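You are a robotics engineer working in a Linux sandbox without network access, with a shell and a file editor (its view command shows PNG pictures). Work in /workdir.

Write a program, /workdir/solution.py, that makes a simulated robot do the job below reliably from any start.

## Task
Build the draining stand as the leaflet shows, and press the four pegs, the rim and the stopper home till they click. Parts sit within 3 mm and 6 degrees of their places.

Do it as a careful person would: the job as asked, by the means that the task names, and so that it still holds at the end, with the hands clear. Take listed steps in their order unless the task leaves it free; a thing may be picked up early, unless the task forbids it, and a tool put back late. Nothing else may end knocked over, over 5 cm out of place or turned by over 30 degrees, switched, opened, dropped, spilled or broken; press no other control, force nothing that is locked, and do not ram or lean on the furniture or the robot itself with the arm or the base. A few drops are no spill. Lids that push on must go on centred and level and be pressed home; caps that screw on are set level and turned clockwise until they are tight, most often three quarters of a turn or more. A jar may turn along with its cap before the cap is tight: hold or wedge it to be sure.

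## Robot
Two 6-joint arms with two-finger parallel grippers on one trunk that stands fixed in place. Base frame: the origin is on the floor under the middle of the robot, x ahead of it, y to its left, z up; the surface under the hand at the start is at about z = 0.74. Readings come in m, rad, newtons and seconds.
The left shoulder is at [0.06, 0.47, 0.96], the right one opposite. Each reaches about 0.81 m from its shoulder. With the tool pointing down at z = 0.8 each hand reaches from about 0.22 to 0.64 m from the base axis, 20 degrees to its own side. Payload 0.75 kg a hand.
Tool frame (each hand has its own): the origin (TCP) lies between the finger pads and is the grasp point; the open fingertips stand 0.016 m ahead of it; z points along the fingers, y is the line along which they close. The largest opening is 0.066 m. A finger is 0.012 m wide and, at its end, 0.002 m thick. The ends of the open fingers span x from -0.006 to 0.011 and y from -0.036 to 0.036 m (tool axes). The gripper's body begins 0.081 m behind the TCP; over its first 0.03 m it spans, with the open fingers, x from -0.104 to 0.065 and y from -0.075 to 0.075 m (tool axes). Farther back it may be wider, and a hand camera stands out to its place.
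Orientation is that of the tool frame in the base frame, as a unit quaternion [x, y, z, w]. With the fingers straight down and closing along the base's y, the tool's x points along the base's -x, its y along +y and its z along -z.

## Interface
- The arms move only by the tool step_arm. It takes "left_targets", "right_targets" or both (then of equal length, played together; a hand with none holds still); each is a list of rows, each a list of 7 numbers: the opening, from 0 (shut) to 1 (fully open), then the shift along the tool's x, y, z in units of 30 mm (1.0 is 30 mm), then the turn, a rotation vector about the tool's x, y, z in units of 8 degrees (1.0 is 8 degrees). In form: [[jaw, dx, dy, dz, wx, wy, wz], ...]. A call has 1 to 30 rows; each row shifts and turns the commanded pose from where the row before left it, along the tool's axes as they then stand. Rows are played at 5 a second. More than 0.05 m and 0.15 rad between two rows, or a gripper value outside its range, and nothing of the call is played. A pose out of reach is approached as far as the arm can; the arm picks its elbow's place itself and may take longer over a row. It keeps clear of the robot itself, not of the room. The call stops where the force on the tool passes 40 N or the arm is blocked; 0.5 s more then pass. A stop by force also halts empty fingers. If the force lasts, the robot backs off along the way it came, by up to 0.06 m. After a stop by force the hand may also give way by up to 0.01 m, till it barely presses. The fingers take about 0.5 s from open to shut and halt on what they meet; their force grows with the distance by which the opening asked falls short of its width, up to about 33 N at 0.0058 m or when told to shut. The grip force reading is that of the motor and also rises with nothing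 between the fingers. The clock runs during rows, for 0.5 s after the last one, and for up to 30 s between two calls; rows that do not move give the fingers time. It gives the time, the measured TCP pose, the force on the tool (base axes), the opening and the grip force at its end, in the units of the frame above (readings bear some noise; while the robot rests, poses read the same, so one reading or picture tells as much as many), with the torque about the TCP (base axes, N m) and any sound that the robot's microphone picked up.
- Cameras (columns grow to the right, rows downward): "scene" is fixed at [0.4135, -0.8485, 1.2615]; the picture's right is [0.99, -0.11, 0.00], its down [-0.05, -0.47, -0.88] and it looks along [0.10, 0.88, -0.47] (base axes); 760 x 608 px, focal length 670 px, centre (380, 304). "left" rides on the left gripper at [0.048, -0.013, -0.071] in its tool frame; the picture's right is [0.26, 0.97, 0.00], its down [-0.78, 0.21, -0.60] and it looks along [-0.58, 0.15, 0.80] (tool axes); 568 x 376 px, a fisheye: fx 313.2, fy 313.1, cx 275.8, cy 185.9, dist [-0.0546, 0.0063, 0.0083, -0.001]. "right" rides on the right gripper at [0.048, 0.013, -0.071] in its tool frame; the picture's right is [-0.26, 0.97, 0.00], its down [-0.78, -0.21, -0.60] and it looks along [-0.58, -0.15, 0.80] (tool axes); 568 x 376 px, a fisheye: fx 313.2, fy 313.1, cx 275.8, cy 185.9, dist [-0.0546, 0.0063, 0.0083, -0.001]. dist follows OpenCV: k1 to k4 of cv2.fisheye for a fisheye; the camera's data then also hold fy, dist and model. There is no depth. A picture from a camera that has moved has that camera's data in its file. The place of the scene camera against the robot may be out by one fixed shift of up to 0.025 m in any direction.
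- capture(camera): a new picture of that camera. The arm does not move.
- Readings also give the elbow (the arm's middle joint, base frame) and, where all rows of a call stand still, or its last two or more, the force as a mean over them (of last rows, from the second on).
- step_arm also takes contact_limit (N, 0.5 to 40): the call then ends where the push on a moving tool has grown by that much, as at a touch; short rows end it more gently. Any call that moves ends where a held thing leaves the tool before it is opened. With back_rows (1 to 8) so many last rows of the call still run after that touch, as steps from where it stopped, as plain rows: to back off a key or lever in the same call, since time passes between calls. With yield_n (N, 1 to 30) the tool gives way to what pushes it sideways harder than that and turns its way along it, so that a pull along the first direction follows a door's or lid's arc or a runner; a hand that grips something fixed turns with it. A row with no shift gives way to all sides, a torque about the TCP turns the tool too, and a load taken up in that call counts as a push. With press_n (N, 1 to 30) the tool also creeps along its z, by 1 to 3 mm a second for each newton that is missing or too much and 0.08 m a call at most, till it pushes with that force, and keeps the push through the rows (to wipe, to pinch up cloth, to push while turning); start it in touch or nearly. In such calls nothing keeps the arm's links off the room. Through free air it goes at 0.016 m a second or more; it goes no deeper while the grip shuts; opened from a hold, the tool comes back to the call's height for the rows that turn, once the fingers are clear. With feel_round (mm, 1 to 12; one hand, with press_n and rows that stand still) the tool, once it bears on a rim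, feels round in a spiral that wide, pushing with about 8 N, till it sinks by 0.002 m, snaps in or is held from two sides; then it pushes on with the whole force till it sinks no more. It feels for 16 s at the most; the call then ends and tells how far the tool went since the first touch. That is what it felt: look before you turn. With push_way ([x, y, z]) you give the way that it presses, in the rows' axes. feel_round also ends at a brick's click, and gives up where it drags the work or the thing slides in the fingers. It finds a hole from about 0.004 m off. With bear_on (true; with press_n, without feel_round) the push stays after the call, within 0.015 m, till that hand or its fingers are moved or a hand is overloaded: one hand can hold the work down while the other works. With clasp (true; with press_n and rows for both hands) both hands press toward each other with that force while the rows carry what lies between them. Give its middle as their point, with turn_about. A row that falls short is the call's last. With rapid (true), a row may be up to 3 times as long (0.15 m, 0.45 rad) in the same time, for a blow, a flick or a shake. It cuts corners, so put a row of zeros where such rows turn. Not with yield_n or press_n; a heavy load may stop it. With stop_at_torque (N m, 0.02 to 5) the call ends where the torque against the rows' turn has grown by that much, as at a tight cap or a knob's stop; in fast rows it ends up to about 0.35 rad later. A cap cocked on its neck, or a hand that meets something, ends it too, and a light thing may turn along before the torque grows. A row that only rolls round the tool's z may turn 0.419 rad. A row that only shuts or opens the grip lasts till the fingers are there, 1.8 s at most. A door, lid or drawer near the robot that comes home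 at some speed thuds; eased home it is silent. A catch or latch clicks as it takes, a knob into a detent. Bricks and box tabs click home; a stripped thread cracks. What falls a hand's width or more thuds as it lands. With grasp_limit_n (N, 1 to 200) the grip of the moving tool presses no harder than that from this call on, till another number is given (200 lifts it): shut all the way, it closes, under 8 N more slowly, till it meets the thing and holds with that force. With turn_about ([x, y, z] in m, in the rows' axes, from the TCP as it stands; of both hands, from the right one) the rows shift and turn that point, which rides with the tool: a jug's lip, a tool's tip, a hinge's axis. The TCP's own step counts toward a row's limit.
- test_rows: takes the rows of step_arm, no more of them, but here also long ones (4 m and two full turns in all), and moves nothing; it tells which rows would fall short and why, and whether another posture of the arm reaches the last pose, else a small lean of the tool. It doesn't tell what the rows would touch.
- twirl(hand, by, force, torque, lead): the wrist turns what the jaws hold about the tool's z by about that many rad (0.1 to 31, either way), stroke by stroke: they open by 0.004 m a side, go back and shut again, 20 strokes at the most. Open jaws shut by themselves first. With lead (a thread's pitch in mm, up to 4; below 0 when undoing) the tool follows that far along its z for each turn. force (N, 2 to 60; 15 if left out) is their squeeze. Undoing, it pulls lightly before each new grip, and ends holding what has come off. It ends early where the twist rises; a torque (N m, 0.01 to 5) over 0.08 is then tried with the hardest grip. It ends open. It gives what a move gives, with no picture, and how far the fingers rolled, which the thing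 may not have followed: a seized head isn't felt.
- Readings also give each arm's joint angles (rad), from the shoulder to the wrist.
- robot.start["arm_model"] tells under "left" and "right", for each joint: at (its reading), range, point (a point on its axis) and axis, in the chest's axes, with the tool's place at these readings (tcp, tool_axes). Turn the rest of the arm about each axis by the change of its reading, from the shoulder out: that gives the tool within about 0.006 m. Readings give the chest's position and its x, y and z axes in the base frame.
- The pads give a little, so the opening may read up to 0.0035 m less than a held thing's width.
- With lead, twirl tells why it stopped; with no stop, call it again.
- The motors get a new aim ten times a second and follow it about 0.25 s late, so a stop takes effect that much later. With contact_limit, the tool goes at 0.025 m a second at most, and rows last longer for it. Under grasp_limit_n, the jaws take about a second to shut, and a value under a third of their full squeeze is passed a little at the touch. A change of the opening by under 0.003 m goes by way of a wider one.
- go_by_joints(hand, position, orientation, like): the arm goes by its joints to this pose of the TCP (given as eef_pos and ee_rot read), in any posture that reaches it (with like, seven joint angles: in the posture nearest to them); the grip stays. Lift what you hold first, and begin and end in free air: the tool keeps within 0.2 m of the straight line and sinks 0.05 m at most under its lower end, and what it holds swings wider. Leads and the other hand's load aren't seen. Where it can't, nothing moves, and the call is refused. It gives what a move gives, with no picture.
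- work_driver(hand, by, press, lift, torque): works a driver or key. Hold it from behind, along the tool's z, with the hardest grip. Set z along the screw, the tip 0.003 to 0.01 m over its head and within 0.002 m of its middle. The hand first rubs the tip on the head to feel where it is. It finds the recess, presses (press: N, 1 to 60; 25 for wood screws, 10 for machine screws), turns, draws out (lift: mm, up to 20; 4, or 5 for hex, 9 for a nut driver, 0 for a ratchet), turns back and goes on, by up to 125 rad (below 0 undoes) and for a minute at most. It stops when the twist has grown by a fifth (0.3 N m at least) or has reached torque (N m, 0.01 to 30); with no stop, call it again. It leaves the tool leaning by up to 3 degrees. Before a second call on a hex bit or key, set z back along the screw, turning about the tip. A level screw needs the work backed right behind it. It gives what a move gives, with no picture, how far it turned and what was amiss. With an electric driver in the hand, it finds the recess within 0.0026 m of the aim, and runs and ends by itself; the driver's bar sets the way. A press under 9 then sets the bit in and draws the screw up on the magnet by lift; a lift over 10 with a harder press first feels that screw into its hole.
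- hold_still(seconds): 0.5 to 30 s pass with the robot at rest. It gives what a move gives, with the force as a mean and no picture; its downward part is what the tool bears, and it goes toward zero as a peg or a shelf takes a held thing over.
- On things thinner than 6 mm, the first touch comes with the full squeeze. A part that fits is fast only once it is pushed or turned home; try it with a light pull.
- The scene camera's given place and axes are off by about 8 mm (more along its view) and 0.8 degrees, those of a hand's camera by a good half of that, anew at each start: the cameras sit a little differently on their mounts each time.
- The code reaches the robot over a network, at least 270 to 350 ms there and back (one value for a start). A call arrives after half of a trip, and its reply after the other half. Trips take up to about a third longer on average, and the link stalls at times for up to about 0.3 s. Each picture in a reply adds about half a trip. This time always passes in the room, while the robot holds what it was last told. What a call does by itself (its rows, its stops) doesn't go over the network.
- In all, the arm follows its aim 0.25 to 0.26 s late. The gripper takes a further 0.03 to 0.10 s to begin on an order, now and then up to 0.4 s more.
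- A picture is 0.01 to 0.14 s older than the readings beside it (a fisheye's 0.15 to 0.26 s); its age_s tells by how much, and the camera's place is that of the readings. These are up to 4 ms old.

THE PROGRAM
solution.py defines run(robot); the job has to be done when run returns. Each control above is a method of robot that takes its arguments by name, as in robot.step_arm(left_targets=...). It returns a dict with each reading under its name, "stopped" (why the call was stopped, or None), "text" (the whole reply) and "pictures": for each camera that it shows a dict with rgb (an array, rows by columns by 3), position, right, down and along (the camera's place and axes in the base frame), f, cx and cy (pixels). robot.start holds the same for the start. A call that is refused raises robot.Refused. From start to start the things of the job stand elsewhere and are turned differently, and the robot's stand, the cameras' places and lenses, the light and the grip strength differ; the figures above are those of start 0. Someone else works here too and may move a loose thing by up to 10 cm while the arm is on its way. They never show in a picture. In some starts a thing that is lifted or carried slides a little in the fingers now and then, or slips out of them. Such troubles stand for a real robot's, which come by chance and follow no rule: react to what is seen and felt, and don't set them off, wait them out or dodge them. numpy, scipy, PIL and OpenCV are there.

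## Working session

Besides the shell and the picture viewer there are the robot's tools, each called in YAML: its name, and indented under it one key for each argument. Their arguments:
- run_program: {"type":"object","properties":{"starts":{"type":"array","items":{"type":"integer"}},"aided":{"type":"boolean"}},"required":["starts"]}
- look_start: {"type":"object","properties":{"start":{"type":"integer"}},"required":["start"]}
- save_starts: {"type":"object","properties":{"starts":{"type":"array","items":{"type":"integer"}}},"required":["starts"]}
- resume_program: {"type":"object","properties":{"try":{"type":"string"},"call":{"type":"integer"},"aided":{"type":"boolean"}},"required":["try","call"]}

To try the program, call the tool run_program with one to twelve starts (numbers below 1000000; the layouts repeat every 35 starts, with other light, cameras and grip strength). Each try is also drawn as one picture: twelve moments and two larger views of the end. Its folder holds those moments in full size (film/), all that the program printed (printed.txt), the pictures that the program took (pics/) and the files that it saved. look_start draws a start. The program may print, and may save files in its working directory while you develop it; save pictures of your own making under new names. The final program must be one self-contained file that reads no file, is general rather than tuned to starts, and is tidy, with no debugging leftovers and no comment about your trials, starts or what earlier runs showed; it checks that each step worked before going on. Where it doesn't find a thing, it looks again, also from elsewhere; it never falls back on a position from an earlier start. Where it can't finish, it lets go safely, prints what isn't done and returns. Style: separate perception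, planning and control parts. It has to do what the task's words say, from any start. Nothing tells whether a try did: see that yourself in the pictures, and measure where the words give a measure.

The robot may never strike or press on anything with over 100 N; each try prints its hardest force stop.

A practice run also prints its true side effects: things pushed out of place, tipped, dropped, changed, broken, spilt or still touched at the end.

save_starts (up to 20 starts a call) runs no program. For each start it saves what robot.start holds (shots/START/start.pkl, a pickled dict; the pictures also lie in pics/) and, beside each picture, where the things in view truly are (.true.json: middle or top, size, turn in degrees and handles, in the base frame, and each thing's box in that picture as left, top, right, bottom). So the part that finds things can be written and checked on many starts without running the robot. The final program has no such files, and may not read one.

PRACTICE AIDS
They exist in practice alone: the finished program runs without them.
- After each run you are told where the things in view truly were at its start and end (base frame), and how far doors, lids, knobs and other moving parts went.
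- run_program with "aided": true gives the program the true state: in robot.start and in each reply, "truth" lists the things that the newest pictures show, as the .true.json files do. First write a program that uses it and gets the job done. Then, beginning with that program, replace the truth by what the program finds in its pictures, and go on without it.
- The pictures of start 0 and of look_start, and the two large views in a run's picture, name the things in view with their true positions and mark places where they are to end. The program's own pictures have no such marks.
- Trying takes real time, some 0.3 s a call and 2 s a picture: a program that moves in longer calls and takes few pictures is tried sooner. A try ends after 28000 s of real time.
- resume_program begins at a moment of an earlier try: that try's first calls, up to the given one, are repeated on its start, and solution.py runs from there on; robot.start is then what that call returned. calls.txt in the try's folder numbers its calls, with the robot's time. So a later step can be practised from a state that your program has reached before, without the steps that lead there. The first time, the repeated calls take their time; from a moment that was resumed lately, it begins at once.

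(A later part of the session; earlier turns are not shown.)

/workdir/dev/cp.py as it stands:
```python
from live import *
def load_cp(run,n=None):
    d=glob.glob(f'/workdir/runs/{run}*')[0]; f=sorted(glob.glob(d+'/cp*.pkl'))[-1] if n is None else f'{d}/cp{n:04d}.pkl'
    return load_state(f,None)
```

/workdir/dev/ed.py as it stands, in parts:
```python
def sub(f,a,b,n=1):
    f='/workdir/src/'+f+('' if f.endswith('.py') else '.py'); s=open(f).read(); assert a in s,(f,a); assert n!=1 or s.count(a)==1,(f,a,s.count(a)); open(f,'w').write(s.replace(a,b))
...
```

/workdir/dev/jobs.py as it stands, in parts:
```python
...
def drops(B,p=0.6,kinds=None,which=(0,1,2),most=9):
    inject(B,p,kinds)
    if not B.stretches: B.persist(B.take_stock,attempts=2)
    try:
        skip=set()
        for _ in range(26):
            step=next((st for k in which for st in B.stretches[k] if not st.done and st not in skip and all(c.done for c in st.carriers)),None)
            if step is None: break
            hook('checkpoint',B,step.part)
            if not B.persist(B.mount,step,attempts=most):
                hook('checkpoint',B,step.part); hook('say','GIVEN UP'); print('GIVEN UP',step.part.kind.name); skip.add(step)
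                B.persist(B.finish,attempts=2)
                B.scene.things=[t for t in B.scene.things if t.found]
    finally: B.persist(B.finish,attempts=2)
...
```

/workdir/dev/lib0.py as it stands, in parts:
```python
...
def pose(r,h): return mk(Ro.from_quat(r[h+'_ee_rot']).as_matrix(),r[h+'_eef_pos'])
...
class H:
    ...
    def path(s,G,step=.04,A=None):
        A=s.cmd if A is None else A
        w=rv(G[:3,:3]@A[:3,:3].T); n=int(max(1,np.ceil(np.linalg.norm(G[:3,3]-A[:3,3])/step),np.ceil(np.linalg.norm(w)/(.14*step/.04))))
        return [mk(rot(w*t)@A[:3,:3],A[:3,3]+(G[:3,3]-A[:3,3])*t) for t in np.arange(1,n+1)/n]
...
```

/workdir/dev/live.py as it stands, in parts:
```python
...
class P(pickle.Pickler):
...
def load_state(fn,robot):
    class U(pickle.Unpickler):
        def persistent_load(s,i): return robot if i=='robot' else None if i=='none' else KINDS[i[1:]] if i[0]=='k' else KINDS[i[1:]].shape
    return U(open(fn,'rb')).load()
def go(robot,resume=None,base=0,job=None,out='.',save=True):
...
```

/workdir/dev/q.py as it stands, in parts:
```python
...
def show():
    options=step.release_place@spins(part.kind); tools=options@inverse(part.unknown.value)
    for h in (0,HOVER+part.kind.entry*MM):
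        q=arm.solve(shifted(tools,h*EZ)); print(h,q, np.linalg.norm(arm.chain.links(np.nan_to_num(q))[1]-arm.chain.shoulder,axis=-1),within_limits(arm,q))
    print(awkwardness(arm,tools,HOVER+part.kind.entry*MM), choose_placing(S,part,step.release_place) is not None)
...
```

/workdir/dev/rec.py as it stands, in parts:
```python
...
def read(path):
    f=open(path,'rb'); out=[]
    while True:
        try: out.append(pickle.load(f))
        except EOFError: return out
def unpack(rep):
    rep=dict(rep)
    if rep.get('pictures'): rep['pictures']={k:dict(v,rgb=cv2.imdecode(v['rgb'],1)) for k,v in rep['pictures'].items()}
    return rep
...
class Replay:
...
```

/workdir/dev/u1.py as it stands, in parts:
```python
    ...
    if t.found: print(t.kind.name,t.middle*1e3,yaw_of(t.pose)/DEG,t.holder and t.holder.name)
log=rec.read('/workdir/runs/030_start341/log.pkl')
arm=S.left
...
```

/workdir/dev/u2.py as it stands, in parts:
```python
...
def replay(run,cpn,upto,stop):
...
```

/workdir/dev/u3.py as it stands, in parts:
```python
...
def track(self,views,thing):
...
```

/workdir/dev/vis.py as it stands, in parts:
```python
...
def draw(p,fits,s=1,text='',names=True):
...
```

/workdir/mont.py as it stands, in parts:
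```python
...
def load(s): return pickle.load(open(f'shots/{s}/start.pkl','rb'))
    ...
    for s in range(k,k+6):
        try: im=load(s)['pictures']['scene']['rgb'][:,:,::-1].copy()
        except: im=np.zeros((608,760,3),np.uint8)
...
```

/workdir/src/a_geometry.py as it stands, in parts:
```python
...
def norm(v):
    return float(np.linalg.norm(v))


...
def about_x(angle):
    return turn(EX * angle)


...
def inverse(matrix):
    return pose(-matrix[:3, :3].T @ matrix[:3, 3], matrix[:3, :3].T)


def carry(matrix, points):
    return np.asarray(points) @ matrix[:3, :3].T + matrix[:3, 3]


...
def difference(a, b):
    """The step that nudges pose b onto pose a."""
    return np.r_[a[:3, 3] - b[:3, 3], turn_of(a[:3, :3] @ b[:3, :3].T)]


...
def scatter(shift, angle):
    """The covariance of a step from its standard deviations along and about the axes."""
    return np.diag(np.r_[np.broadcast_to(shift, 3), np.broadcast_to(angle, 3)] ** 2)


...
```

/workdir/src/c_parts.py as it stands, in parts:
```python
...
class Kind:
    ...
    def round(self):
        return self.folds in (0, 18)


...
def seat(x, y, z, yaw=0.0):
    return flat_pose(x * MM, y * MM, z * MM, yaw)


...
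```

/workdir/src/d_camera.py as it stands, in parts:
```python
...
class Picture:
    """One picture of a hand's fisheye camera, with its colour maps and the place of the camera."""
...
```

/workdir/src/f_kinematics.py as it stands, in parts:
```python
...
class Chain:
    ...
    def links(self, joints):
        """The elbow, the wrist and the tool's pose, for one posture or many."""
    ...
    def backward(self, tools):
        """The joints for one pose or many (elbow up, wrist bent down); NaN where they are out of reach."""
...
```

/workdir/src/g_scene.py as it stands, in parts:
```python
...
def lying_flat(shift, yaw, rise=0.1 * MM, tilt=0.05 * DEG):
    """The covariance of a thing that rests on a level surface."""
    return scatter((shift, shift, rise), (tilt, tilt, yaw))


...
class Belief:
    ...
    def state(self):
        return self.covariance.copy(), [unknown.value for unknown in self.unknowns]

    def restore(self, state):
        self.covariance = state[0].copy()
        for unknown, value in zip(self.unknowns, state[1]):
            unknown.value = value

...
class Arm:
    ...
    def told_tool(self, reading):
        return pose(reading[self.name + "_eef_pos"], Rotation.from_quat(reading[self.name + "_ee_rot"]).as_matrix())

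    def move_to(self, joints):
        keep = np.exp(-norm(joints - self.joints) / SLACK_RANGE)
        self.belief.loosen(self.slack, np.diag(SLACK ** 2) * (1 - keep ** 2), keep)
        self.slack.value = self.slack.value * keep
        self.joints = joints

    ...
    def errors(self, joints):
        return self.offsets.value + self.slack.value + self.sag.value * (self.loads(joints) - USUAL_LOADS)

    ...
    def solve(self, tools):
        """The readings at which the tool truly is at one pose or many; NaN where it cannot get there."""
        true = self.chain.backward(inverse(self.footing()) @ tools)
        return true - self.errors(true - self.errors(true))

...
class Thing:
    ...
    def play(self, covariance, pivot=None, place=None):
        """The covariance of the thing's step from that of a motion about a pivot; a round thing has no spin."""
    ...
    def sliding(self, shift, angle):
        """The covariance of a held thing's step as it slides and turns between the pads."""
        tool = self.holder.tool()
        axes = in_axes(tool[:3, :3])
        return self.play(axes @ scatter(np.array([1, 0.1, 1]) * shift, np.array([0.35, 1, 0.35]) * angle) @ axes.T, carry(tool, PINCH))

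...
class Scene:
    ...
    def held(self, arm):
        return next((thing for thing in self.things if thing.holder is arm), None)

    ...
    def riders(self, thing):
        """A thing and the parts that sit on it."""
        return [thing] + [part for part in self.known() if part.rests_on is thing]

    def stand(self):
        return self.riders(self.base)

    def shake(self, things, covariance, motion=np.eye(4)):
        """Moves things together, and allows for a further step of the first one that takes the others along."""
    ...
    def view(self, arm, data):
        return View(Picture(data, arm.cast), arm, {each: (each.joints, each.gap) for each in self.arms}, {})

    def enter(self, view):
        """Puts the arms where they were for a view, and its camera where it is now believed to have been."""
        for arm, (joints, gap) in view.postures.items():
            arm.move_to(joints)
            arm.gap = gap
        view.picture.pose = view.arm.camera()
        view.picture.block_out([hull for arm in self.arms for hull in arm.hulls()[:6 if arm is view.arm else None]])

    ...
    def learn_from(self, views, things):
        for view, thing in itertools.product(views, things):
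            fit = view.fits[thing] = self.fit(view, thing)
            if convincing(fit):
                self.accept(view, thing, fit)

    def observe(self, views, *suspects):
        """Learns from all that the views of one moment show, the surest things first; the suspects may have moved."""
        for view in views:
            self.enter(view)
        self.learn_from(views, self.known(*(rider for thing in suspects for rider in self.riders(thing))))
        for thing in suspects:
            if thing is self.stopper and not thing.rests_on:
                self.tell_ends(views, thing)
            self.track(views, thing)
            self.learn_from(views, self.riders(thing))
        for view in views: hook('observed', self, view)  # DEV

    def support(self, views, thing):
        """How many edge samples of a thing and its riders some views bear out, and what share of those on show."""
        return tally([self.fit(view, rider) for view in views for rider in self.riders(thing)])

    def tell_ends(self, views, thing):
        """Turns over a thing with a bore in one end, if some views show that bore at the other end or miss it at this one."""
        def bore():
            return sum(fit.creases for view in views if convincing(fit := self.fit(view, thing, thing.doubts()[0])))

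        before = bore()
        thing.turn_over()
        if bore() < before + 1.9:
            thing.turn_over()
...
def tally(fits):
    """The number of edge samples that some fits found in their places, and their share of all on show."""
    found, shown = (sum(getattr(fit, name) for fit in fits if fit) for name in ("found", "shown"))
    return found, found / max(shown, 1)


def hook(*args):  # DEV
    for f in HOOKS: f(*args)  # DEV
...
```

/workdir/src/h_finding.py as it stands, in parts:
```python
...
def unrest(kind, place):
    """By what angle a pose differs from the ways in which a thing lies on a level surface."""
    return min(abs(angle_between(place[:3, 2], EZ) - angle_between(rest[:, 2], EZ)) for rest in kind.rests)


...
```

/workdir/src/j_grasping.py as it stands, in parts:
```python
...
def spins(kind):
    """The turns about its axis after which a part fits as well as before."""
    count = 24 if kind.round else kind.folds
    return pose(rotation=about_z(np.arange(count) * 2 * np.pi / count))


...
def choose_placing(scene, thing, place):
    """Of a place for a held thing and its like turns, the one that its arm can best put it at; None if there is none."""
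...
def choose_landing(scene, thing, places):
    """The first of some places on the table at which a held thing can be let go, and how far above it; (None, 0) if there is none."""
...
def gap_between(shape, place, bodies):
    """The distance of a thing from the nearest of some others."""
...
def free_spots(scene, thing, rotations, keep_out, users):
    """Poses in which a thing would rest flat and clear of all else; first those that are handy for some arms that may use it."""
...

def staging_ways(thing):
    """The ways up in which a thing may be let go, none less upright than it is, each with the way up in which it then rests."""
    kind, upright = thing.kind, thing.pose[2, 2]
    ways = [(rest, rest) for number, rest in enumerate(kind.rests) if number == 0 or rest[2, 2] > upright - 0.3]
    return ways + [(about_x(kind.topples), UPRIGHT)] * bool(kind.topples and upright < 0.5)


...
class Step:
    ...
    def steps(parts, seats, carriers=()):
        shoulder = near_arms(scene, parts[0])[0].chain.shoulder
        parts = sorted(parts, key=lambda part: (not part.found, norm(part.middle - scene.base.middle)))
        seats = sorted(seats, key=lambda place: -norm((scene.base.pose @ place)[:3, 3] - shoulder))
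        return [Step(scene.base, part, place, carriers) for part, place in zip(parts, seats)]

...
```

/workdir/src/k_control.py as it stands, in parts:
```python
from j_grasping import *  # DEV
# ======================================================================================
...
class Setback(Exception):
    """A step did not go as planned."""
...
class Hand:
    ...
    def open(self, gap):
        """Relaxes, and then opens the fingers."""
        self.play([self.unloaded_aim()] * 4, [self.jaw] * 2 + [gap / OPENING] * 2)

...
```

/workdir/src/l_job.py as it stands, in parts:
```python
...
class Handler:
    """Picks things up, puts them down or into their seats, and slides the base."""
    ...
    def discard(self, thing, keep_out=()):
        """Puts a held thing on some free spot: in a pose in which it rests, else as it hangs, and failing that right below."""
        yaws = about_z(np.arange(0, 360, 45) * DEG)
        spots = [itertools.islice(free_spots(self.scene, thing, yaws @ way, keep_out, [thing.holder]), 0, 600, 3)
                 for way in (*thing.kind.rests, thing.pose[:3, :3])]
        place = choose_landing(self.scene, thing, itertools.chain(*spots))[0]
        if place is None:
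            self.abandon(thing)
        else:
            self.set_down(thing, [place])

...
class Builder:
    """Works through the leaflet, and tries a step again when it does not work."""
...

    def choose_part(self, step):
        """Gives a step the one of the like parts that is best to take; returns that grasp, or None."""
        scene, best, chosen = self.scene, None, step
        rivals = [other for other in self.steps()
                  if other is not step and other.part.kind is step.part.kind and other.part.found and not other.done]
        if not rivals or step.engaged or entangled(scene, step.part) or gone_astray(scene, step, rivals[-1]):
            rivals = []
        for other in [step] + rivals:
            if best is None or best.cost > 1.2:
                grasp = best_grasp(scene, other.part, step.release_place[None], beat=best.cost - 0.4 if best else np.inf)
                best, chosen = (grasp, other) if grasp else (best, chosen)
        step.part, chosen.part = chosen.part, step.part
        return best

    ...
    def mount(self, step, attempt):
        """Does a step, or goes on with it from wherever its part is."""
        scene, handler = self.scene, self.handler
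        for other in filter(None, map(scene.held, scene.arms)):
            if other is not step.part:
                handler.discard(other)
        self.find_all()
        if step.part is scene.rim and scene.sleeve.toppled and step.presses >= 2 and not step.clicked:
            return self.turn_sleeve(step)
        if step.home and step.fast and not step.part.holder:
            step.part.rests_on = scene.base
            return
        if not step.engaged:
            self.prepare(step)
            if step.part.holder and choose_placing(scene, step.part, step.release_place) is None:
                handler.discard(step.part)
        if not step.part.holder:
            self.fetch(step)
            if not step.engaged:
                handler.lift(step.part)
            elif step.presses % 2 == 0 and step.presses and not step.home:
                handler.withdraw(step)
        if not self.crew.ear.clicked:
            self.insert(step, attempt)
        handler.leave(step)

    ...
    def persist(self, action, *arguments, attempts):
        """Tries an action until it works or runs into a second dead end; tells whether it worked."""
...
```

```bash
cd /workdir && cat runs/029_start341/pics/136_left.json | cut -c1-600; cat > dev/u5.py <<'E'
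from u2 import *
import json
B,views=replay('030',101,108,lambda B:B.persist(B.mount,B.steps()[2],attempts=2))
S=B.scene; arm=S.left; hoop=S.held(arm); st=B.steps()[2]
log=rec.read('/workdir/runs/030_start341/log.pkl'); start=rec.unpack(log[0][2])
def data(n,name):
    j=json.load(open(f'/workdir/runs/029_start341/pics/{n:03d}_{name}.json')); d=dict(start['pictures'][name]); d.update({k:v for k,v in j.items() if k in d}); d['rgb']=cv2.imread(f'/workdir/runs/029_start341/pics/{n:03d}_{name}.png')[:,:,::-1].copy(); return d
def put(n,name,gap):
    a=getattr(S,name); d=data(n,name); mount=inverse(a.told_tool(start))@Picture(start['pictures'][name]).told
    a.move_to(a.chain.backward(Picture(d).told@inverse(mount))); a.gap=gap; return d
v0=hoop.unknown.value.copy()
rel=lambda:difference(hoop.unknown.value@pose((0,0,.086)),v0@pose((0,0,.086)))*np.repeat([1e3,1/DEG],3)
put(122,'right',.066); d=put(131,'left',.007); S.shake(S.stand(),lying_flat(4*MM,2*DEG)); S.shake([hoop],hoop.play(scatter(1*MM,1*DEG)))
v=S.view(arm,d); S.observe([v],hoop); print(rel(),v.fits[hoop].agreement); ims=[draw(v.picture,v.fits,1.5)]
dl=put(136,'left',.007); dr=put(137,'right',.066); vs=[S.view(S.left,dl),S.view(S.right,dr)]
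S.shake([hoop],hoop.sliding(1*MM,2*DEG)); S.observe(vs,S.base,hoop); print(rel(),[v.fits[hoop].agreement for v in vs],st.errors(),choose_placing(S,hoop,st.release_place) is not None)
print(S.base.middle*1e3,hoop.middle*1e3)
ims+=[draw(v.picture,v.fits,1.5) for v in vs]
d=put(125,'left',.066); v=S.view(arm,d); S.enter(v); ims.append(draw(v.picture,{},1.5))
cv2.imwrite('/workdir/v/u5.jpg',np.vstack([np.hstack(ims[:2]),np.hstack(ims[2:])]))
E
cd dev && python u5.py | cut -c1-320
```

```text
{"position": [0.4551, 0.0006, 0.9493], "right": [-0.2703, 0.8788, -0.3932], "down": [0.5806, 0.4746, 0.6615], "along": [0.768, -0.0494, -0.6385], "f": 313.2, "cx": 275.8, "cy": 185.9, "fy": 313.1, "dist": [-0.0546, 0.0063, 0.0083, -0.001], "model": "fisheye", "age_s": 0.192}
101  grip hoop left cost 1.5 (0, 0, 86) lean 27 gap 25
105    settle [-0.57 -2.22  0.51]
106    settle [ 0.11 -0.97  0.68]
107    gripped 7.1 of 8
[-1.52  0.73  0.68 -0.32 -1.2  -1.13] 0.9841269841269841
108    MOVED hoop [  0.39 -12.67   2.31  -8.61  -0.52  -1.13] 151 0.79 -> 182 0.96
[-1.51 -0.01 -0.48  8.15 -1.31 -2.82] [np.float64(0.9077734997752314), np.float64(0.9850746268656716)] (np.float64(0.013996826679720825), np.float64(0.03677670102666386), 0.15470766201917935) False
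[483.82  24.81 762.07] [521.45 -16.79 840.5 ]
```

View /workdir/v/u5.jpg

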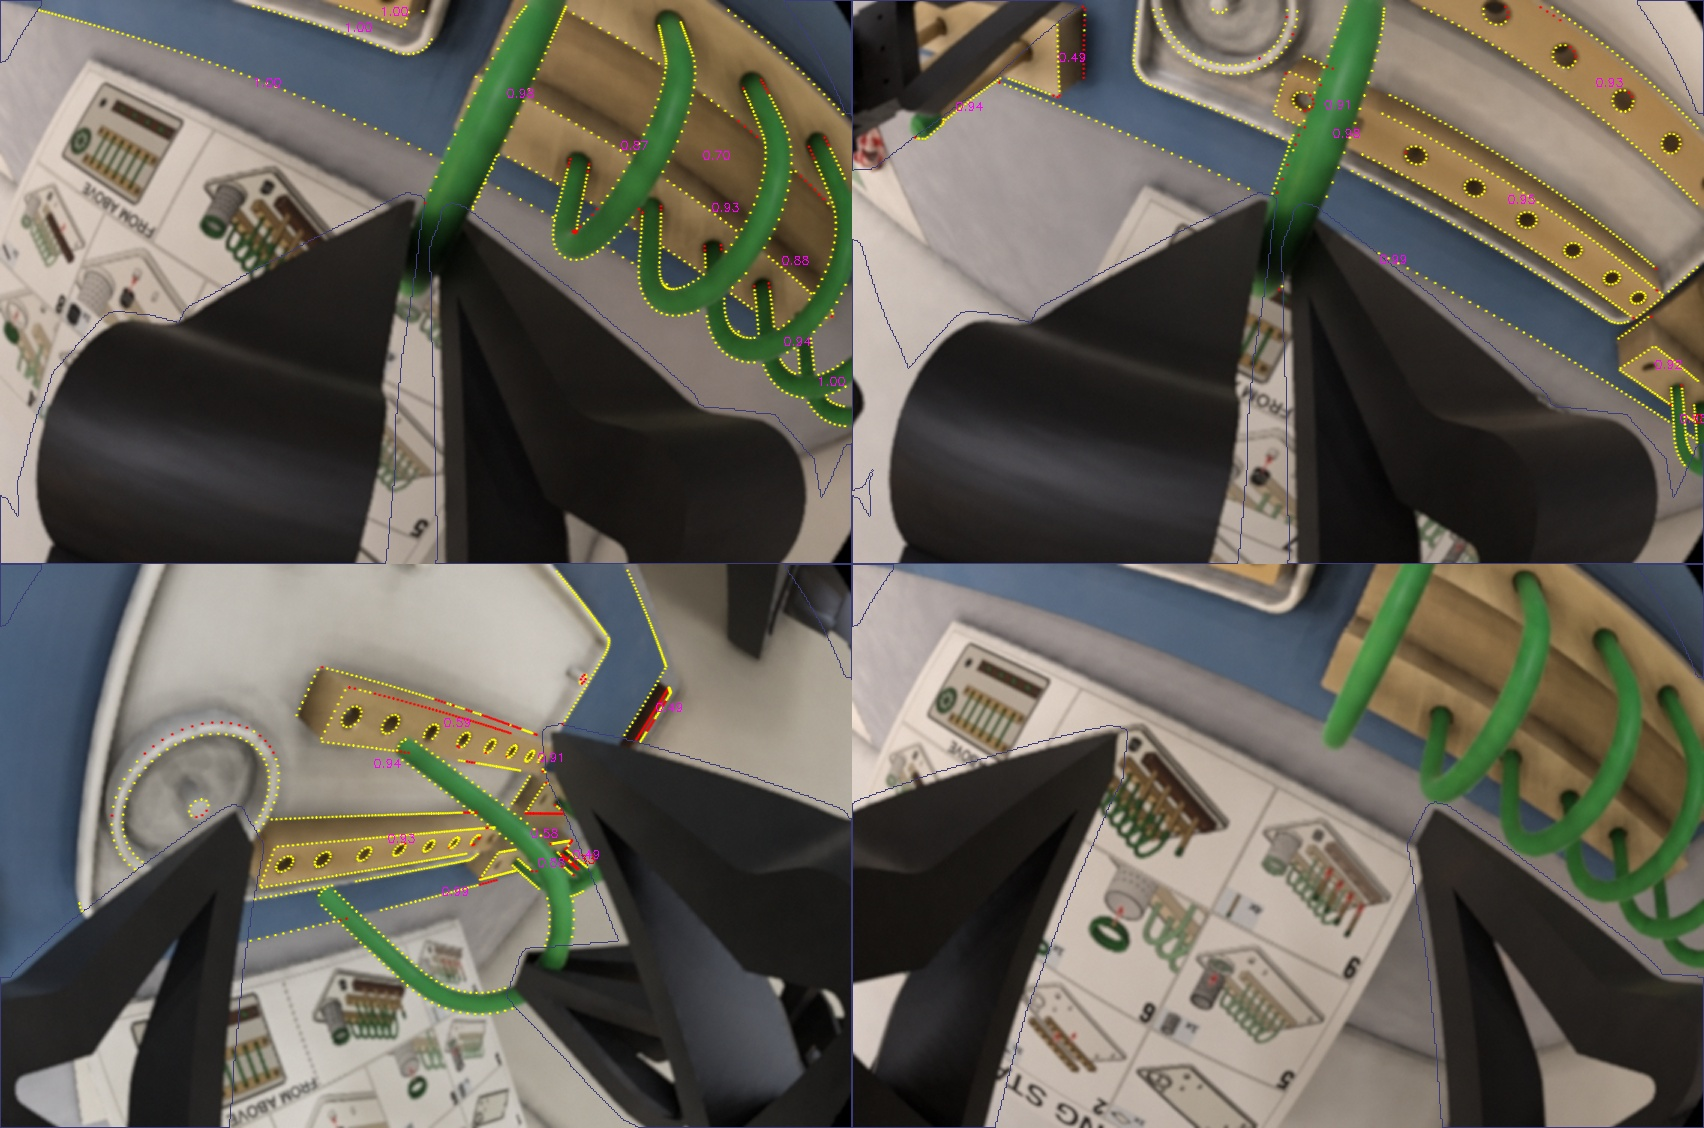

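```bash
cd /workdir; nproc; cp -r src old/src_030; grep -n "def unrest" -A8 src/*.py; grep -n "unrest" src/*.py | cut -c1-170; cat dev/ed.py; ls -d runs/025* runs/026* runs/023*; ls runs/025_start222 | head -30
```

```text
2
src/h_finding.py:303:def unrest(kind, place):
src/h_finding.py-304-    """By what angle a pose differs from the ways in which a thing lies on a level surface."""
src/h_finding.py-305-    return min(abs(angle_between(place[:3, 2], EZ) - angle_between(rest[:, 2], EZ)) for rest in kind.rests)
src/h_finding.py-306-
src/h_finding.py-307-
src/h_finding.py-308-def same_pose(kind, a, b):
src/h_finding.py-309-    """Whether two poses of a thing are about alike."""
src/h_finding.py-310-    limit = min(8 * MM / kind.shape.size, 20 * DEG)
src/h_finding.py-311-    return norm(carry(a, kind.shape.middle) - carry(b, kind.shape.middle)) < 6 * MM and angle_between(a[:3, 2], b[:3, 2]) < limit \
src/h_finding.py:295:    scores = best[0] * [1 - 0.15 * ramp(unrest(kind, place), 0, 30 * DEG) for place in places]
src/h_finding.py:303:def unrest(kind, place):
src/l_job.py:186:        hook('say', f'   set down at {carry(place, thing.shape.middle) * 1e3} drop {drop * 1e3:.0f} unrest {unrest(thing.kind, place) / DEG:.0f}')  # DEV
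src/l_job.py:197:        if unrest(thing.kind, place) > 10 * DEG:
def sub(f,a,b,n=1):
    f='/workdir/src/'+f+('' if f.endswith('.py') else '.py'); s=open(f).read(); assert a in s,(f,a); assert n!=1 or s.count(a)==1,(f,a,s.count(a)); open(f,'w').write(s.replace(a,b))
def between(f,a,b,new):
    f='/workdir/src/'+f+('' if f.endswith('.py') else '.py'); s=open(f).read(); i=s.index(a); k=s.index(b,i+1) if b else len(s); open(f,'w').write(s[:i]+new+s[k:])
runs/023_start141
runs/023_start143
runs/023_start145
runs/023_start148
runs/023_start151
runs/023_start153
runs/023_start156
runs/023_start157
runs/023_start161
runs/023_start164
runs/023_start168
runs/023_start173
runs/025_start222
runs/025_start228
runs/025_start229
runs/025_start232
runs/025_start233
runs/025_start235
runs/025_start236
runs/025_start237
runs/025_start240
runs/025_start241
runs/025_start242
runs/025_start244
runs/026_start245
runs/026_start247
runs/026_start249
runs/026_start251
runs/026_start252
runs/026_start254
runs/026_start255
runs/026_start259
runs/026_start260
runs/026_start265
runs/026_start269
runs/026_start274
calls.txt
film.png
obs.pkl
ov
printed.txt
say.txt
solution.py
trail.txt
```

```bash
cd /workdir && ls runs/*/log.pkl | tr '\n' ' '; df -h . | tail -1; for d in runs/023* runs/025*; do grep -h -A0 "over \['base', 'hoop'\]" $d/say.txt | sed 's/.*tilt [0-9.]* //; s/F .*//' | tr '\n' '|'; echo " $(grep -c 'does not enter' $d/say.txt) pecks $(grep -c pecked $d/say.txt)"; done
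```

```text
runs/004_start0/log.pkl runs/005_start8/log.pkl runs/007_start15/log.pkl runs/008_start0/log.pkl runs/008_start3/log.pkl runs/009_start0/log.pkl runs/009_start15/log.pkl runs/009_start17/log.pkl runs/009_start20/log.pkl runs/009_start21/log.pkl runs/009_start24/log.pkl runs/009_start28/log.pkl runs/009_start29/log.pkl runs/009_start33/log.pkl runs/009_start34/log.pkl runs/009_start6/log.pkl runs/009_start7/log.pkl runs/010_start8/log.pkl runs/011_start8/log.pkl runs/012_start77/log.pkl runs/012_start78/log.pkl runs/012_start99/log.pkl runs/013_start52/log.pkl runs/013_start77/log.pkl runs/014_start36/log.pkl runs/014_start37/log.pkl runs/014_start38/log.pkl runs/014_start39/log.pkl runs/016_start51/log.pkl runs/017_start51/log.pkl runs/024_start180/log.pkl runs/030_start341/log.pkl /dev/vda        252G   16G   66G  20% /
l0.98 r0.65 |--|l0.98 r0.95 |--|l0.85 r0.97 |--|l0.89 r0.97 |--|l0.93 r1.00 |--|l1.00 r0.99 | 0 pecks 20
l0.90 r0.98 |--|l0.89 r0.99 |--|l0.92 r0.99 |--|l0.93 r0.92 |--|l0.96 r0.95 |--|l1.00 r0.99 | 0 pecks 17
l0.90 r0.97 |--|l0.92 r0.98 |--|l0.83 r1.00 |--|l0.80 r0.97 |--|l0.83 r0.99 |--|l1.00 r0.99 | 0 pecks 18
l0.93 r0.99 |--|l0.73 r0.99 |--|l0.76 r0.99 |--|l0.88 r1.00 |--|l0.82 r0.89 |--|l1.00 r0.97 | 0 pecks 18
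l0.93 r1.00 |--|l0.83 r0.97 |--|l0.67 r0.98 |--|l0.91 r0.97 |--|l0.97 r0.99 |--|l1.00 r0.98 | 0 pecks 20
l0.92 r0.97 |--|l1.00 r0.98 |--|l0.89 r0.99 |--|l0.97 r0.98 |--|l1.00 r0.98 |--|l1.00 r0.79 | 0 pecks 18
l0.97 r1.00 |--|l1.00 r0.99 |--|l0.78 r0.99 |--|l0.89 r0.97 |--|l1.00 r0.98 |--|l1.00 r0.97 | 0 pecks 20
l0.91 r0.96 |--|l0.94 r0.97 |--|l0.78 r0.99 |--|l0.80 r0.98 |--|l0.98 r0.98 |--|l1.00 r0.87 | 0 pecks 17
l1.00 r0.97 |--|l0.93 r0.99 |--|l0.93 r1.00 |--|l0.92 r1.00 |--|l1.00 r0.99 |--|l0.99 r0.99 | 0 pecks 18
l0.98 r0.98 |--|l0.96 r0.95 |--|l0.89 r0.97 |--|l0.94 r0.95 |--|l1.00 r0.99 |--|l0.97 r1.00 | 0 pecks 17
l0.74 r0.96 |--|l0.90 r0.98 |--|l0.76 r0.98 |--|l0.90 r1.00 |--|l0.92 r0.96 |--|l1.00 r0.98 | 1 pecks 23
l0.95 r0.72 |--|l1.00 r0.95 |--|l0.73 r0.99 |--|l1.00 r0.98 |--|l1.00 r0.97 |--|l0.97 r0.99 | 0 pecks 19
l0.97 r0.98 |--|l0.98 r0.99 |--|l0.65 r1.00 |--|l0.99 r0.99 |--|l1.00 r0.98 |--|l1.00 r1.00 | 2 pecks 23
l0.95 r0.95 |--|l0.80 r0.97 |--|l0.87 r0.99 |--|l0.84 r0.99 |--|l0.81 r0.96 |--|l0.86 r1.00 | 1 pecks 24
l0.86 r0.99 |--|l0.92 r1.00 |--|l0.88 r0.98 |--|l0.89 r0.98 |--|l0.89 r0.98 |--|l0.94 r0.99 | 0 pecks 18
l0.96 r0.97 |--|l0.95 r1.00 |--|l0.71 r0.93 |--|l0.94 r0.98 |--|l1.00 r0.99 |--|l1.00 r0.81 | 1 pecks 21
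l0.77 r0.99 |--|l0.93 r0.98 |--|l0.95 r0.73 |--|l0.99 r1.00 |--|l0.97 r0.95 |--|l0.93 r0.99 | 0 pecks 18
l1.00 r0.99 |--|l1.00 r0.95 |--|l0.84 r0.68 |--|l0.80 r0.69 |--|l0.97 r0.98 |--|l1.00 r0.95 |--|l0.99 r0.98 |--|l0.94 r0.98 | 2 pecks 27
l0.93 r0.78 |--|l0.87 r1.00 |--|l0.79 r0.98 |--|l0.76 r1.00 |--|l0.79 r0.99 |--|l1.00 r1.00 | 0 pecks 19
l1.00 r0.97 |--|l1.00 r1.00 |--|l0.80 r0.96 |--|l0.88 r0.99 |--|l0.81 r1.00 |--|l0.88 r0.96 | 0 pecks 19
l0.93 r0.98 |--|l0.82 r1.00 |--|l0.78 r1.00 |--|l0.83 r0.95 |--|l0.87 r1.00 |--|l1.00 r0.97 | 0 pecks 18
l1.00 r0.99 |--|l1.00 r0.99 |--|l1.00 r1.00 |--|l0.96 r0.99 |--|l1.00 r0.99 |--|l0.94 r0.97 | 0 pecks 18
l0.88 r0.98 |--|l0.89 r0.97 |--|l0.90 r0.98 |--|l0.92 r0.93 |--|l0.92 r0.78 |--|l1.00 r0.88 | 0 pecks 18
l0.87 r0.97 |--|l0.70 r0.97 |--|l0.98 r0.96 |--|l0.98 r1.00 |--|l0.96 r0.99 |--|l1.00 r0.99 | 0 pecks 18
```

View /workdir/start0/pics/000_scene.png

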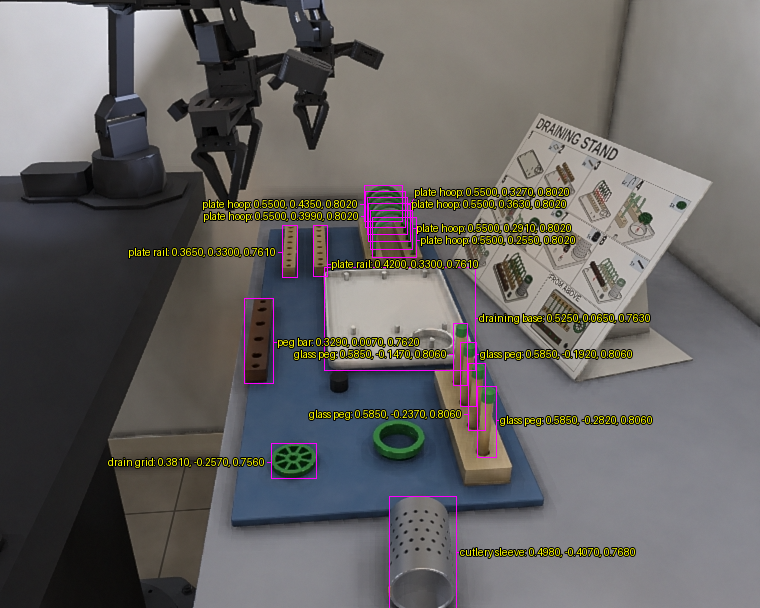

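```bash
cd /workdir && grep -n "def find_surroundings" -A32 src/h_finding.py | cut -c1-170; grep -n "def resting" -A8 src/*.py | cut -c1-170; grep -n "self.size" src/b_shapes.py
```

```text
124:def find_surroundings(scene, views):
125-    scene.surroundings = [(EASEL, find_easel(scene, views))] + [(shape, scene.mat.pose) for shape in SURROUNDINGS]
126-
127-
128-CELL = 4 * MM
129-WORK_AREA = (-0.19, 0.37, -0.62, 0.62)      # the table top round the middle of the mat: x from, to, y from, to
130-VIEW_NOISE = scatter(0.6 * MM, 0.3 * DEG)
131-SOLID_SLEEVE = Shape([], [Tube(0, 28.5, 0, 85)])    # the sleeve with its inside, whose dark is no thing
132-
133-
134-class FloorMap:
135-    """Where, seen from above, several views agree on a colour that no known thing accounts for."""
136-
137-    def __init__(self, scene, views, height, by_spots, unsure):
138-        x0, x1, y0, y1 = WORK_AREA + np.repeat(scene.mat.pose[:2, 3], 2)
139-        self.cells = np.stack(np.meshgrid(np.arange(x0, x1, CELL), np.arange(y0, y1, CELL), [0.0], indexing="ij"), axis=-1)[:, :, 0]
140-        self.levels = scene.level(self.cells)
141-        self.cells[..., 2] = self.levels + height
142-        points, self.sightings = self.cells.reshape(-1, 3), []
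143-        screens = [(SOLID_SLEEVE if shape is SLEEVE.shape else shape, place)
144-                   for shape, place in scene.bodies(scene.mat, None if by_spots else scene.base, *unsure)] + scene.surroundings
145-        for view in views:
146-            picture, eye = view.picture, view.picture.pose[:3, 3]
147-            pixels = picture.project(points + (22 * MM * unit((eye - points) * (1, 1, 0.3)) if by_spots else 0))
148-            shown = np.flatnonzero(picture.open_at(pixels) & (unit(points - eye)[:, 2] < -0.3))
149-            beyond = points[shown] + (points[shown] - eye) * (height / (eye[2] - points[shown, 2]))[:, None]
150-            shown = shown[~hidden(screens, eye, beyond, 3 * MM)]
151-            weight = np.zeros(len(points))
152-            weight[shown] = np.linalg.norm(points[shown] - eye, axis=1) ** -3
153-            self.sightings.append((view, pixels.reshape(self.cells.shape[:2] + (2,)), weight.reshape(self.cells.shape[:2])))
154-
155-    def evidence(self, colour):
156-        total, count = 0, 1e-9
src/h_finding.py:163:def resting(shape, rotation, x, y, level):
src/h_finding.py-164-    """The pose in which a thing, so turned, rests on a level with its middle over a point."""
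src/h_finding.py-165-    middle = rotation @ shape.middle
src/h_finding.py-166-    return pose((x - middle[0], y - middle[1], level - (shape.skin @ rotation[2]).min()), rotation)
src/h_finding.py-167-
src/h_finding.py-168-
src/h_finding.py-169-def footprint(shape, rotation):
src/h_finding.py-170-    flat = (shape.skin - shape.middle) @ rotation[:2].T / CELL
src/h_finding.py-171-    half = int(shape.size / CELL) + 3
254:        self.size = norm(half)
```

```bash
cd /workdir/dev && cat > /tmp/e1.py <<'E'
from ed import *
sub('g_scene','''                self.tell_ends(views, thing)
            self.track(views, thing)
''','''                self.tell_ends(views, thing)
            if thing.holder and len(views) > 1:
                views = max(itertools.permutations(views), key=lambda order: np.prod(self.support(order, thing)))
            self.track(views, thing)
''')
sub('g_scene','''        """How many edge samples of a thing and its riders some views bear out, and what share of those on show."""
        return tally([self.fit(view, rider) for view in views for rider in self.riders(thing)])
''','''        """How many edge samples of a thing and its riders some views bear out, and what share of those on show.

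        One view may mistake how a held thing hangs, so there each view is fitted in the light of those before it.
        """
        if not thing.holder:
            return tally([self.fit(view, rider) for view in views for rider in self.riders(thing)])
        before = self.belief.state()
        self.learn_from(views, [thing])
        self.belief.restore(before)
        return tally([view.fits[thing] for view in views])
''')
sub('j_grasping','''def staging_ways(thing):''','''def toppling_spots(scene, thing, rotations, keep_out):
    """Free spots at which a held thing may fall over: well away from the table's edges, and first those with room all round."""
    reach, bodies = 2 * (thing.shape.high - thing.shape.middle).max(), scene.bodies(thing, scene.mat) + scene.surroundings

    def inland(place):
        x, y, _ = carry(inverse(scene.mat.pose) @ place, thing.shape.middle)
        return min(x - TABLE_FRONT, WORK_AREA[3] - abs(y)) > 1.5 * reach

    spots = list(filter(inland, free_spots(scene, thing, rotations, keep_out, [thing.holder])))
    yield from sorted(spots, key=lambda place: -int(min(gap_between(thing.shape, place, bodies) / reach, 0.6) / 0.2))


def staging_ways(thing):''')
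sub('l_job','''        spots = [itertools.islice(free_spots(self.scene, thing, yaws @ way, keep_out, [thing.holder]), 0, 600, 3)
                 for way in (*thing.kind.rests, thing.pose[:3, :3])]
        place = choose_landing(self.scene, thing, itertools.chain(*spots))[0]
''','''        spots = [free_spots(self.scene, thing, yaws @ rest, keep_out, [thing.holder]) for rest in thing.kind.rests]
        spots.append(toppling_spots(self.scene, thing, yaws @ thing.pose[:3, :3], keep_out))
        place = choose_landing(self.scene, thing, itertools.chain(*(itertools.islice(some, 0, 600, 3) for some in spots)))[0]
''')
sub('l_job','''    def choose_part(self, step):
        """Gives a step the one of the like parts that is best to take; returns that grasp, or None."""
        scene, best, chosen = self.scene, None, step
        rivals = [other for other in self.steps()
                  if other is not step and other.part.kind is step.part.kind and other.part.found and not other.done]
''','''    def rivals(self, step):
        """The other open steps that have a like part."""
        return [other for other in self.steps()
                if other is not step and other.part.kind is step.part.kind and other.part.found and not other.done]

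    def choose_seat(self, step):
        """Gives a step the first of the like seats into which its part can be put as it is held; tells whether there is one."""
        for other in [step] + [other for other in self.rivals(step) if not other.engaged]:
            if choose_placing(self.scene, step.part, other.release_place) is not None:
                if other is not step: hook('say', 'OTHER SEAT')  # DEV
                step.seat, other.seat = other.seat, step.seat
                return True
        return False

    def choose_part(self, step):
        """Gives a step the one of the like parts that is best to take; returns that grasp, or None."""
        scene, best, chosen, rivals = self.scene, None, step, self.rivals(step)
''')
sub('l_job','''            if step.part.holder and choose_placing(scene, step.part, step.release_place) is None:
''','''            if step.part.holder and not self.choose_seat(step):
''')
E
python /tmp/e1.py 2>&1 || (cp /tmp/e1.py ./e1.py && python e1.py); rm -f e1.py; diff -r ../old/src_030 ../src | grep -c '^[<>]'; python u2.py | cut -c1-260 | head -12; python u5.py | tail -3 | cut -c1-300
```

```text
Traceback (most recent call last):
  File "/tmp/e1.py", line 1, in <module>
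    from ed import *
ModuleNotFoundError: No module named 'ed'
52
128  grip hoop left cost 1.0 (0, 0, 86) lean 27 gap 25
130    MOVED hoop [ 0.64  1.55 -1.22  1.27  0.15 -0.24] 55 0.85 -> 63 0.93
132    settle [0.06 0.12 0.35]
133    gripped 6.9 of 8
136    watch 0.60 -> 0.69
held [   31.57    24.67    84.86    77.16 -2781.85   403.25]
hoop [519.58  15.8  836.79] [[485.84  15.08 791.35]
 [555.8   13.75 793.34]]
right 1.0 112.0 [-0.03 -0.1   0.05 -0.05 -0.01 -0.05] [-0.03 -0.07  0.04 -0.03 -0.13  0.05]
right 1.0 110.0 [-0.42 -0.98  0.17 -0.64  0.34  0.25] [-0.43 -1.14  0.37 -0.41 -0.82 -0.03]
left 1.0 45.0 [ 0.03 -0.05 -0.04  0.06  0.01 -0.03] [ 0.03 -0.03 -0.04  0.03 -0.07 -0.05]
left 1.0 48.0 [ 2.65 -0.75 -2.32 -0.21 -1.85 -0.54] [ 2.71 -0.42 -3.45  2.59 -1.07 -1.19]
108    MOVED hoop [  0.39 -12.67   2.31  -8.61  -0.52  -1.13] 151 0.79 -> 182 0.96
[-1.51 -0.01 -0.48  8.15 -1.31 -2.82] [np.float64(0.9077734997752314), np.float64(0.9850746268656716)] (np.float64(0.013996826679720825), np.float64(0.03677670102666386), 0.15470766201917935) False
[483.82  24.81 762.07] [521.45 -16.79 840.5 ]
```

```bash
cd /workdir/dev && cat > u6.py <<'E'
exec(open('u5.py').read())
t0=time.time()
B.handler.set_down=lambda t,pl:print('set down',carry(inverse(S.mat.pose)@pl[0],t.shape.middle)*1e3,unrest(t.kind,pl[0])/DEG,gap_between(t.shape,pl[0],S.bodies(t,S.mat))*1e3,time.time()-t0)
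B.handler.abandon=lambda t:print('abandon')
B.handler.discard(hoop)
print(st.seat[:3,3]*1e3,B.choose_seat(st),st.seat[:3,3]*1e3,[s.seat[0,3]*1e3 for s in B.steps()[2:8]])
E
python u6.py | tail -4 | cut -c1-300; ls /tmp/S_*.pkl 2>/dev/null | wc -l; ls ../runs/*/cp*.pkl | cut -d/ -f3 | uniq -c | tr '\n' ' '
```

```text
[483.82  24.81 762.07] [521.45 -16.79 840.5 ]
set down [-39.99 250.    45.43] 81.024146109407 51.7236171974798 3.24237060546875
108 OTHER SEAT
[35.9 36.8  7.5] True [ 7.9 36.8  7.5] [np.float64(7.8999999999999995), np.float64(35.9), np.float64(-20.100000000000005), np.float64(-48.1), np.float64(-76.1), np.float64(-104.1)]
51
      1 010_start8      15 011_start8      19 012_start70       3 012_start77      19 012_start78       2 012_start99      18 013_start52       4 013_start64      11 013_start69      13 013_start77       5 014_start36       9 014_start37       4 014_start38       3 014_start39       7 015_start40       9 015_start44      10 015_start45      10 015_start46      10 015_start47       8 015_start48      11 015_start49      10 015_start51       1 017_start51      10 018_start104      12 018_start18      12 018_start19       7 018_start22      13 018_start23       6 018_start25      12 018_start26      10 018_start27       3 018_start30       6 018_start31       7 018_start32       4 018_start82       6 020_start105       9 020_start107       6 020_start110      14 020_start111       5 020_start112       4 020_start114       5 020_start115      14 020_start118      10 020_start119       8 020_start120      11 020_start125       4 020_start134      12 023_start141      12 023_start143       6 023_start145      11 023_start148       8 023_start151       6 023_start153       4 023_start156      16 023_start157       7 023_start161       4 023_start164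       8 023_start168       9 023_start173       4 024_start175       3 024_start176       9 024_start177       2 024_start178       9 024_start179       6 024_start180       4 024_start181      10 024_start182       3 024_start183       2 024_start184       4 024_start185       5 024_start186       1 025_start228       1 025_start229       1 025_start232       2 025_start233       1 025_start235       1 025_start236       1 025_start237       1 025_start240       1 025_start241       1 025_start242       1 025_start244       1 026_start245       1 026_start247       1 026_start249       1 026_start251       1 026_start254       1 026_start255       1 026_start259       2 026_start260       1 026_start265       1 026_start269       1 026_start274       5 030_start341 
```

```bash
cd /workdir && cat >> dev/jobs.py <<'E'

def tilted(B):
    """practice only: the first hoop is gripped askew, and in some starts the third is put down"""
    odd=int(abs(B.scene.left.joints[0])*1e4)%2; count={'take':0,'enter':0,'force':False}
    take,enter,seat=Handler.take,Handler.enter,Builder.choose_seat
    def take2(s,t,g):
        if t.kind is HOOP:
            count['take']+=1
            if count['take']==1:
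                st=next(x for x in B.steps() if x.part is t); P=pose((0,0,.086)); arm=g.arm
                def span(tool): return np.nanmin(np.nan_to_num(np.linalg.norm(arm.chain.links(arm.solve(st.place@spins(HOOP)@tool))[1]-arm.chain.shoulder,axis=-1),nan=.61)+10*(np.array([(p@tool)[0,2] for p in st.place@spins(HOOP)])<0))
                tool=max((P@pose(rotation=about_x(a*DEG))@inverse(P)@g.tool for a in (-12,12)),key=span)
                hook('say',f'INJECT tilt span {span(tool):.3f}'); g=replace(g,tool=tool)
        take(s,t,g)
    def enter2(s,st,spread):
        if odd and st is B.steps()[4] and not count['enter']:
            count['enter']=1; count['force']=True; raise Setback('INJECT put down')
        enter(s,st,spread)
    def seat2(s,st):
        if count['force']: count['force']=False; return False
        return seat(s,st)
    Handler.take,Handler.enter,Builder.choose_seat=take2,enter2,seat2
    B.persist(B.take_stock,attempts=3)
    try:
        for step in B.steps()[:8]:
            hook('checkpoint',B,step.part)
            if not B.persist(B.mount,step,attempts=8): break
    finally: B.persist(B.finish,attempts=2)
E
cat > solution.py <<'E'
import sys; sys.path[:0]=['/workdir/dev','/workdir/src']
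import live
def run(robot):
    live.go(robot, job=__import__('jobs').tilted)
E
cd dev && python - <<'E'
from jobs import *
from cp import load_cp
d='/workdir/runs/030_start341'
R=rec.Replay(d+'/log.pkl',102); R.n=101
B=load_state(d+'/cp0101.pkl',R)
HOOKS[:]=[lambda n,*a: n=='say' and print(a[0])]
B.stretches[0][:2]=[]
try: tilted(B)
except rec.End: print('end')
E
```

```text
INJECT tilt span 0.610
 grip hoop left cost 1.5 (0, 0, 86) lean 21 gap 25
end
```

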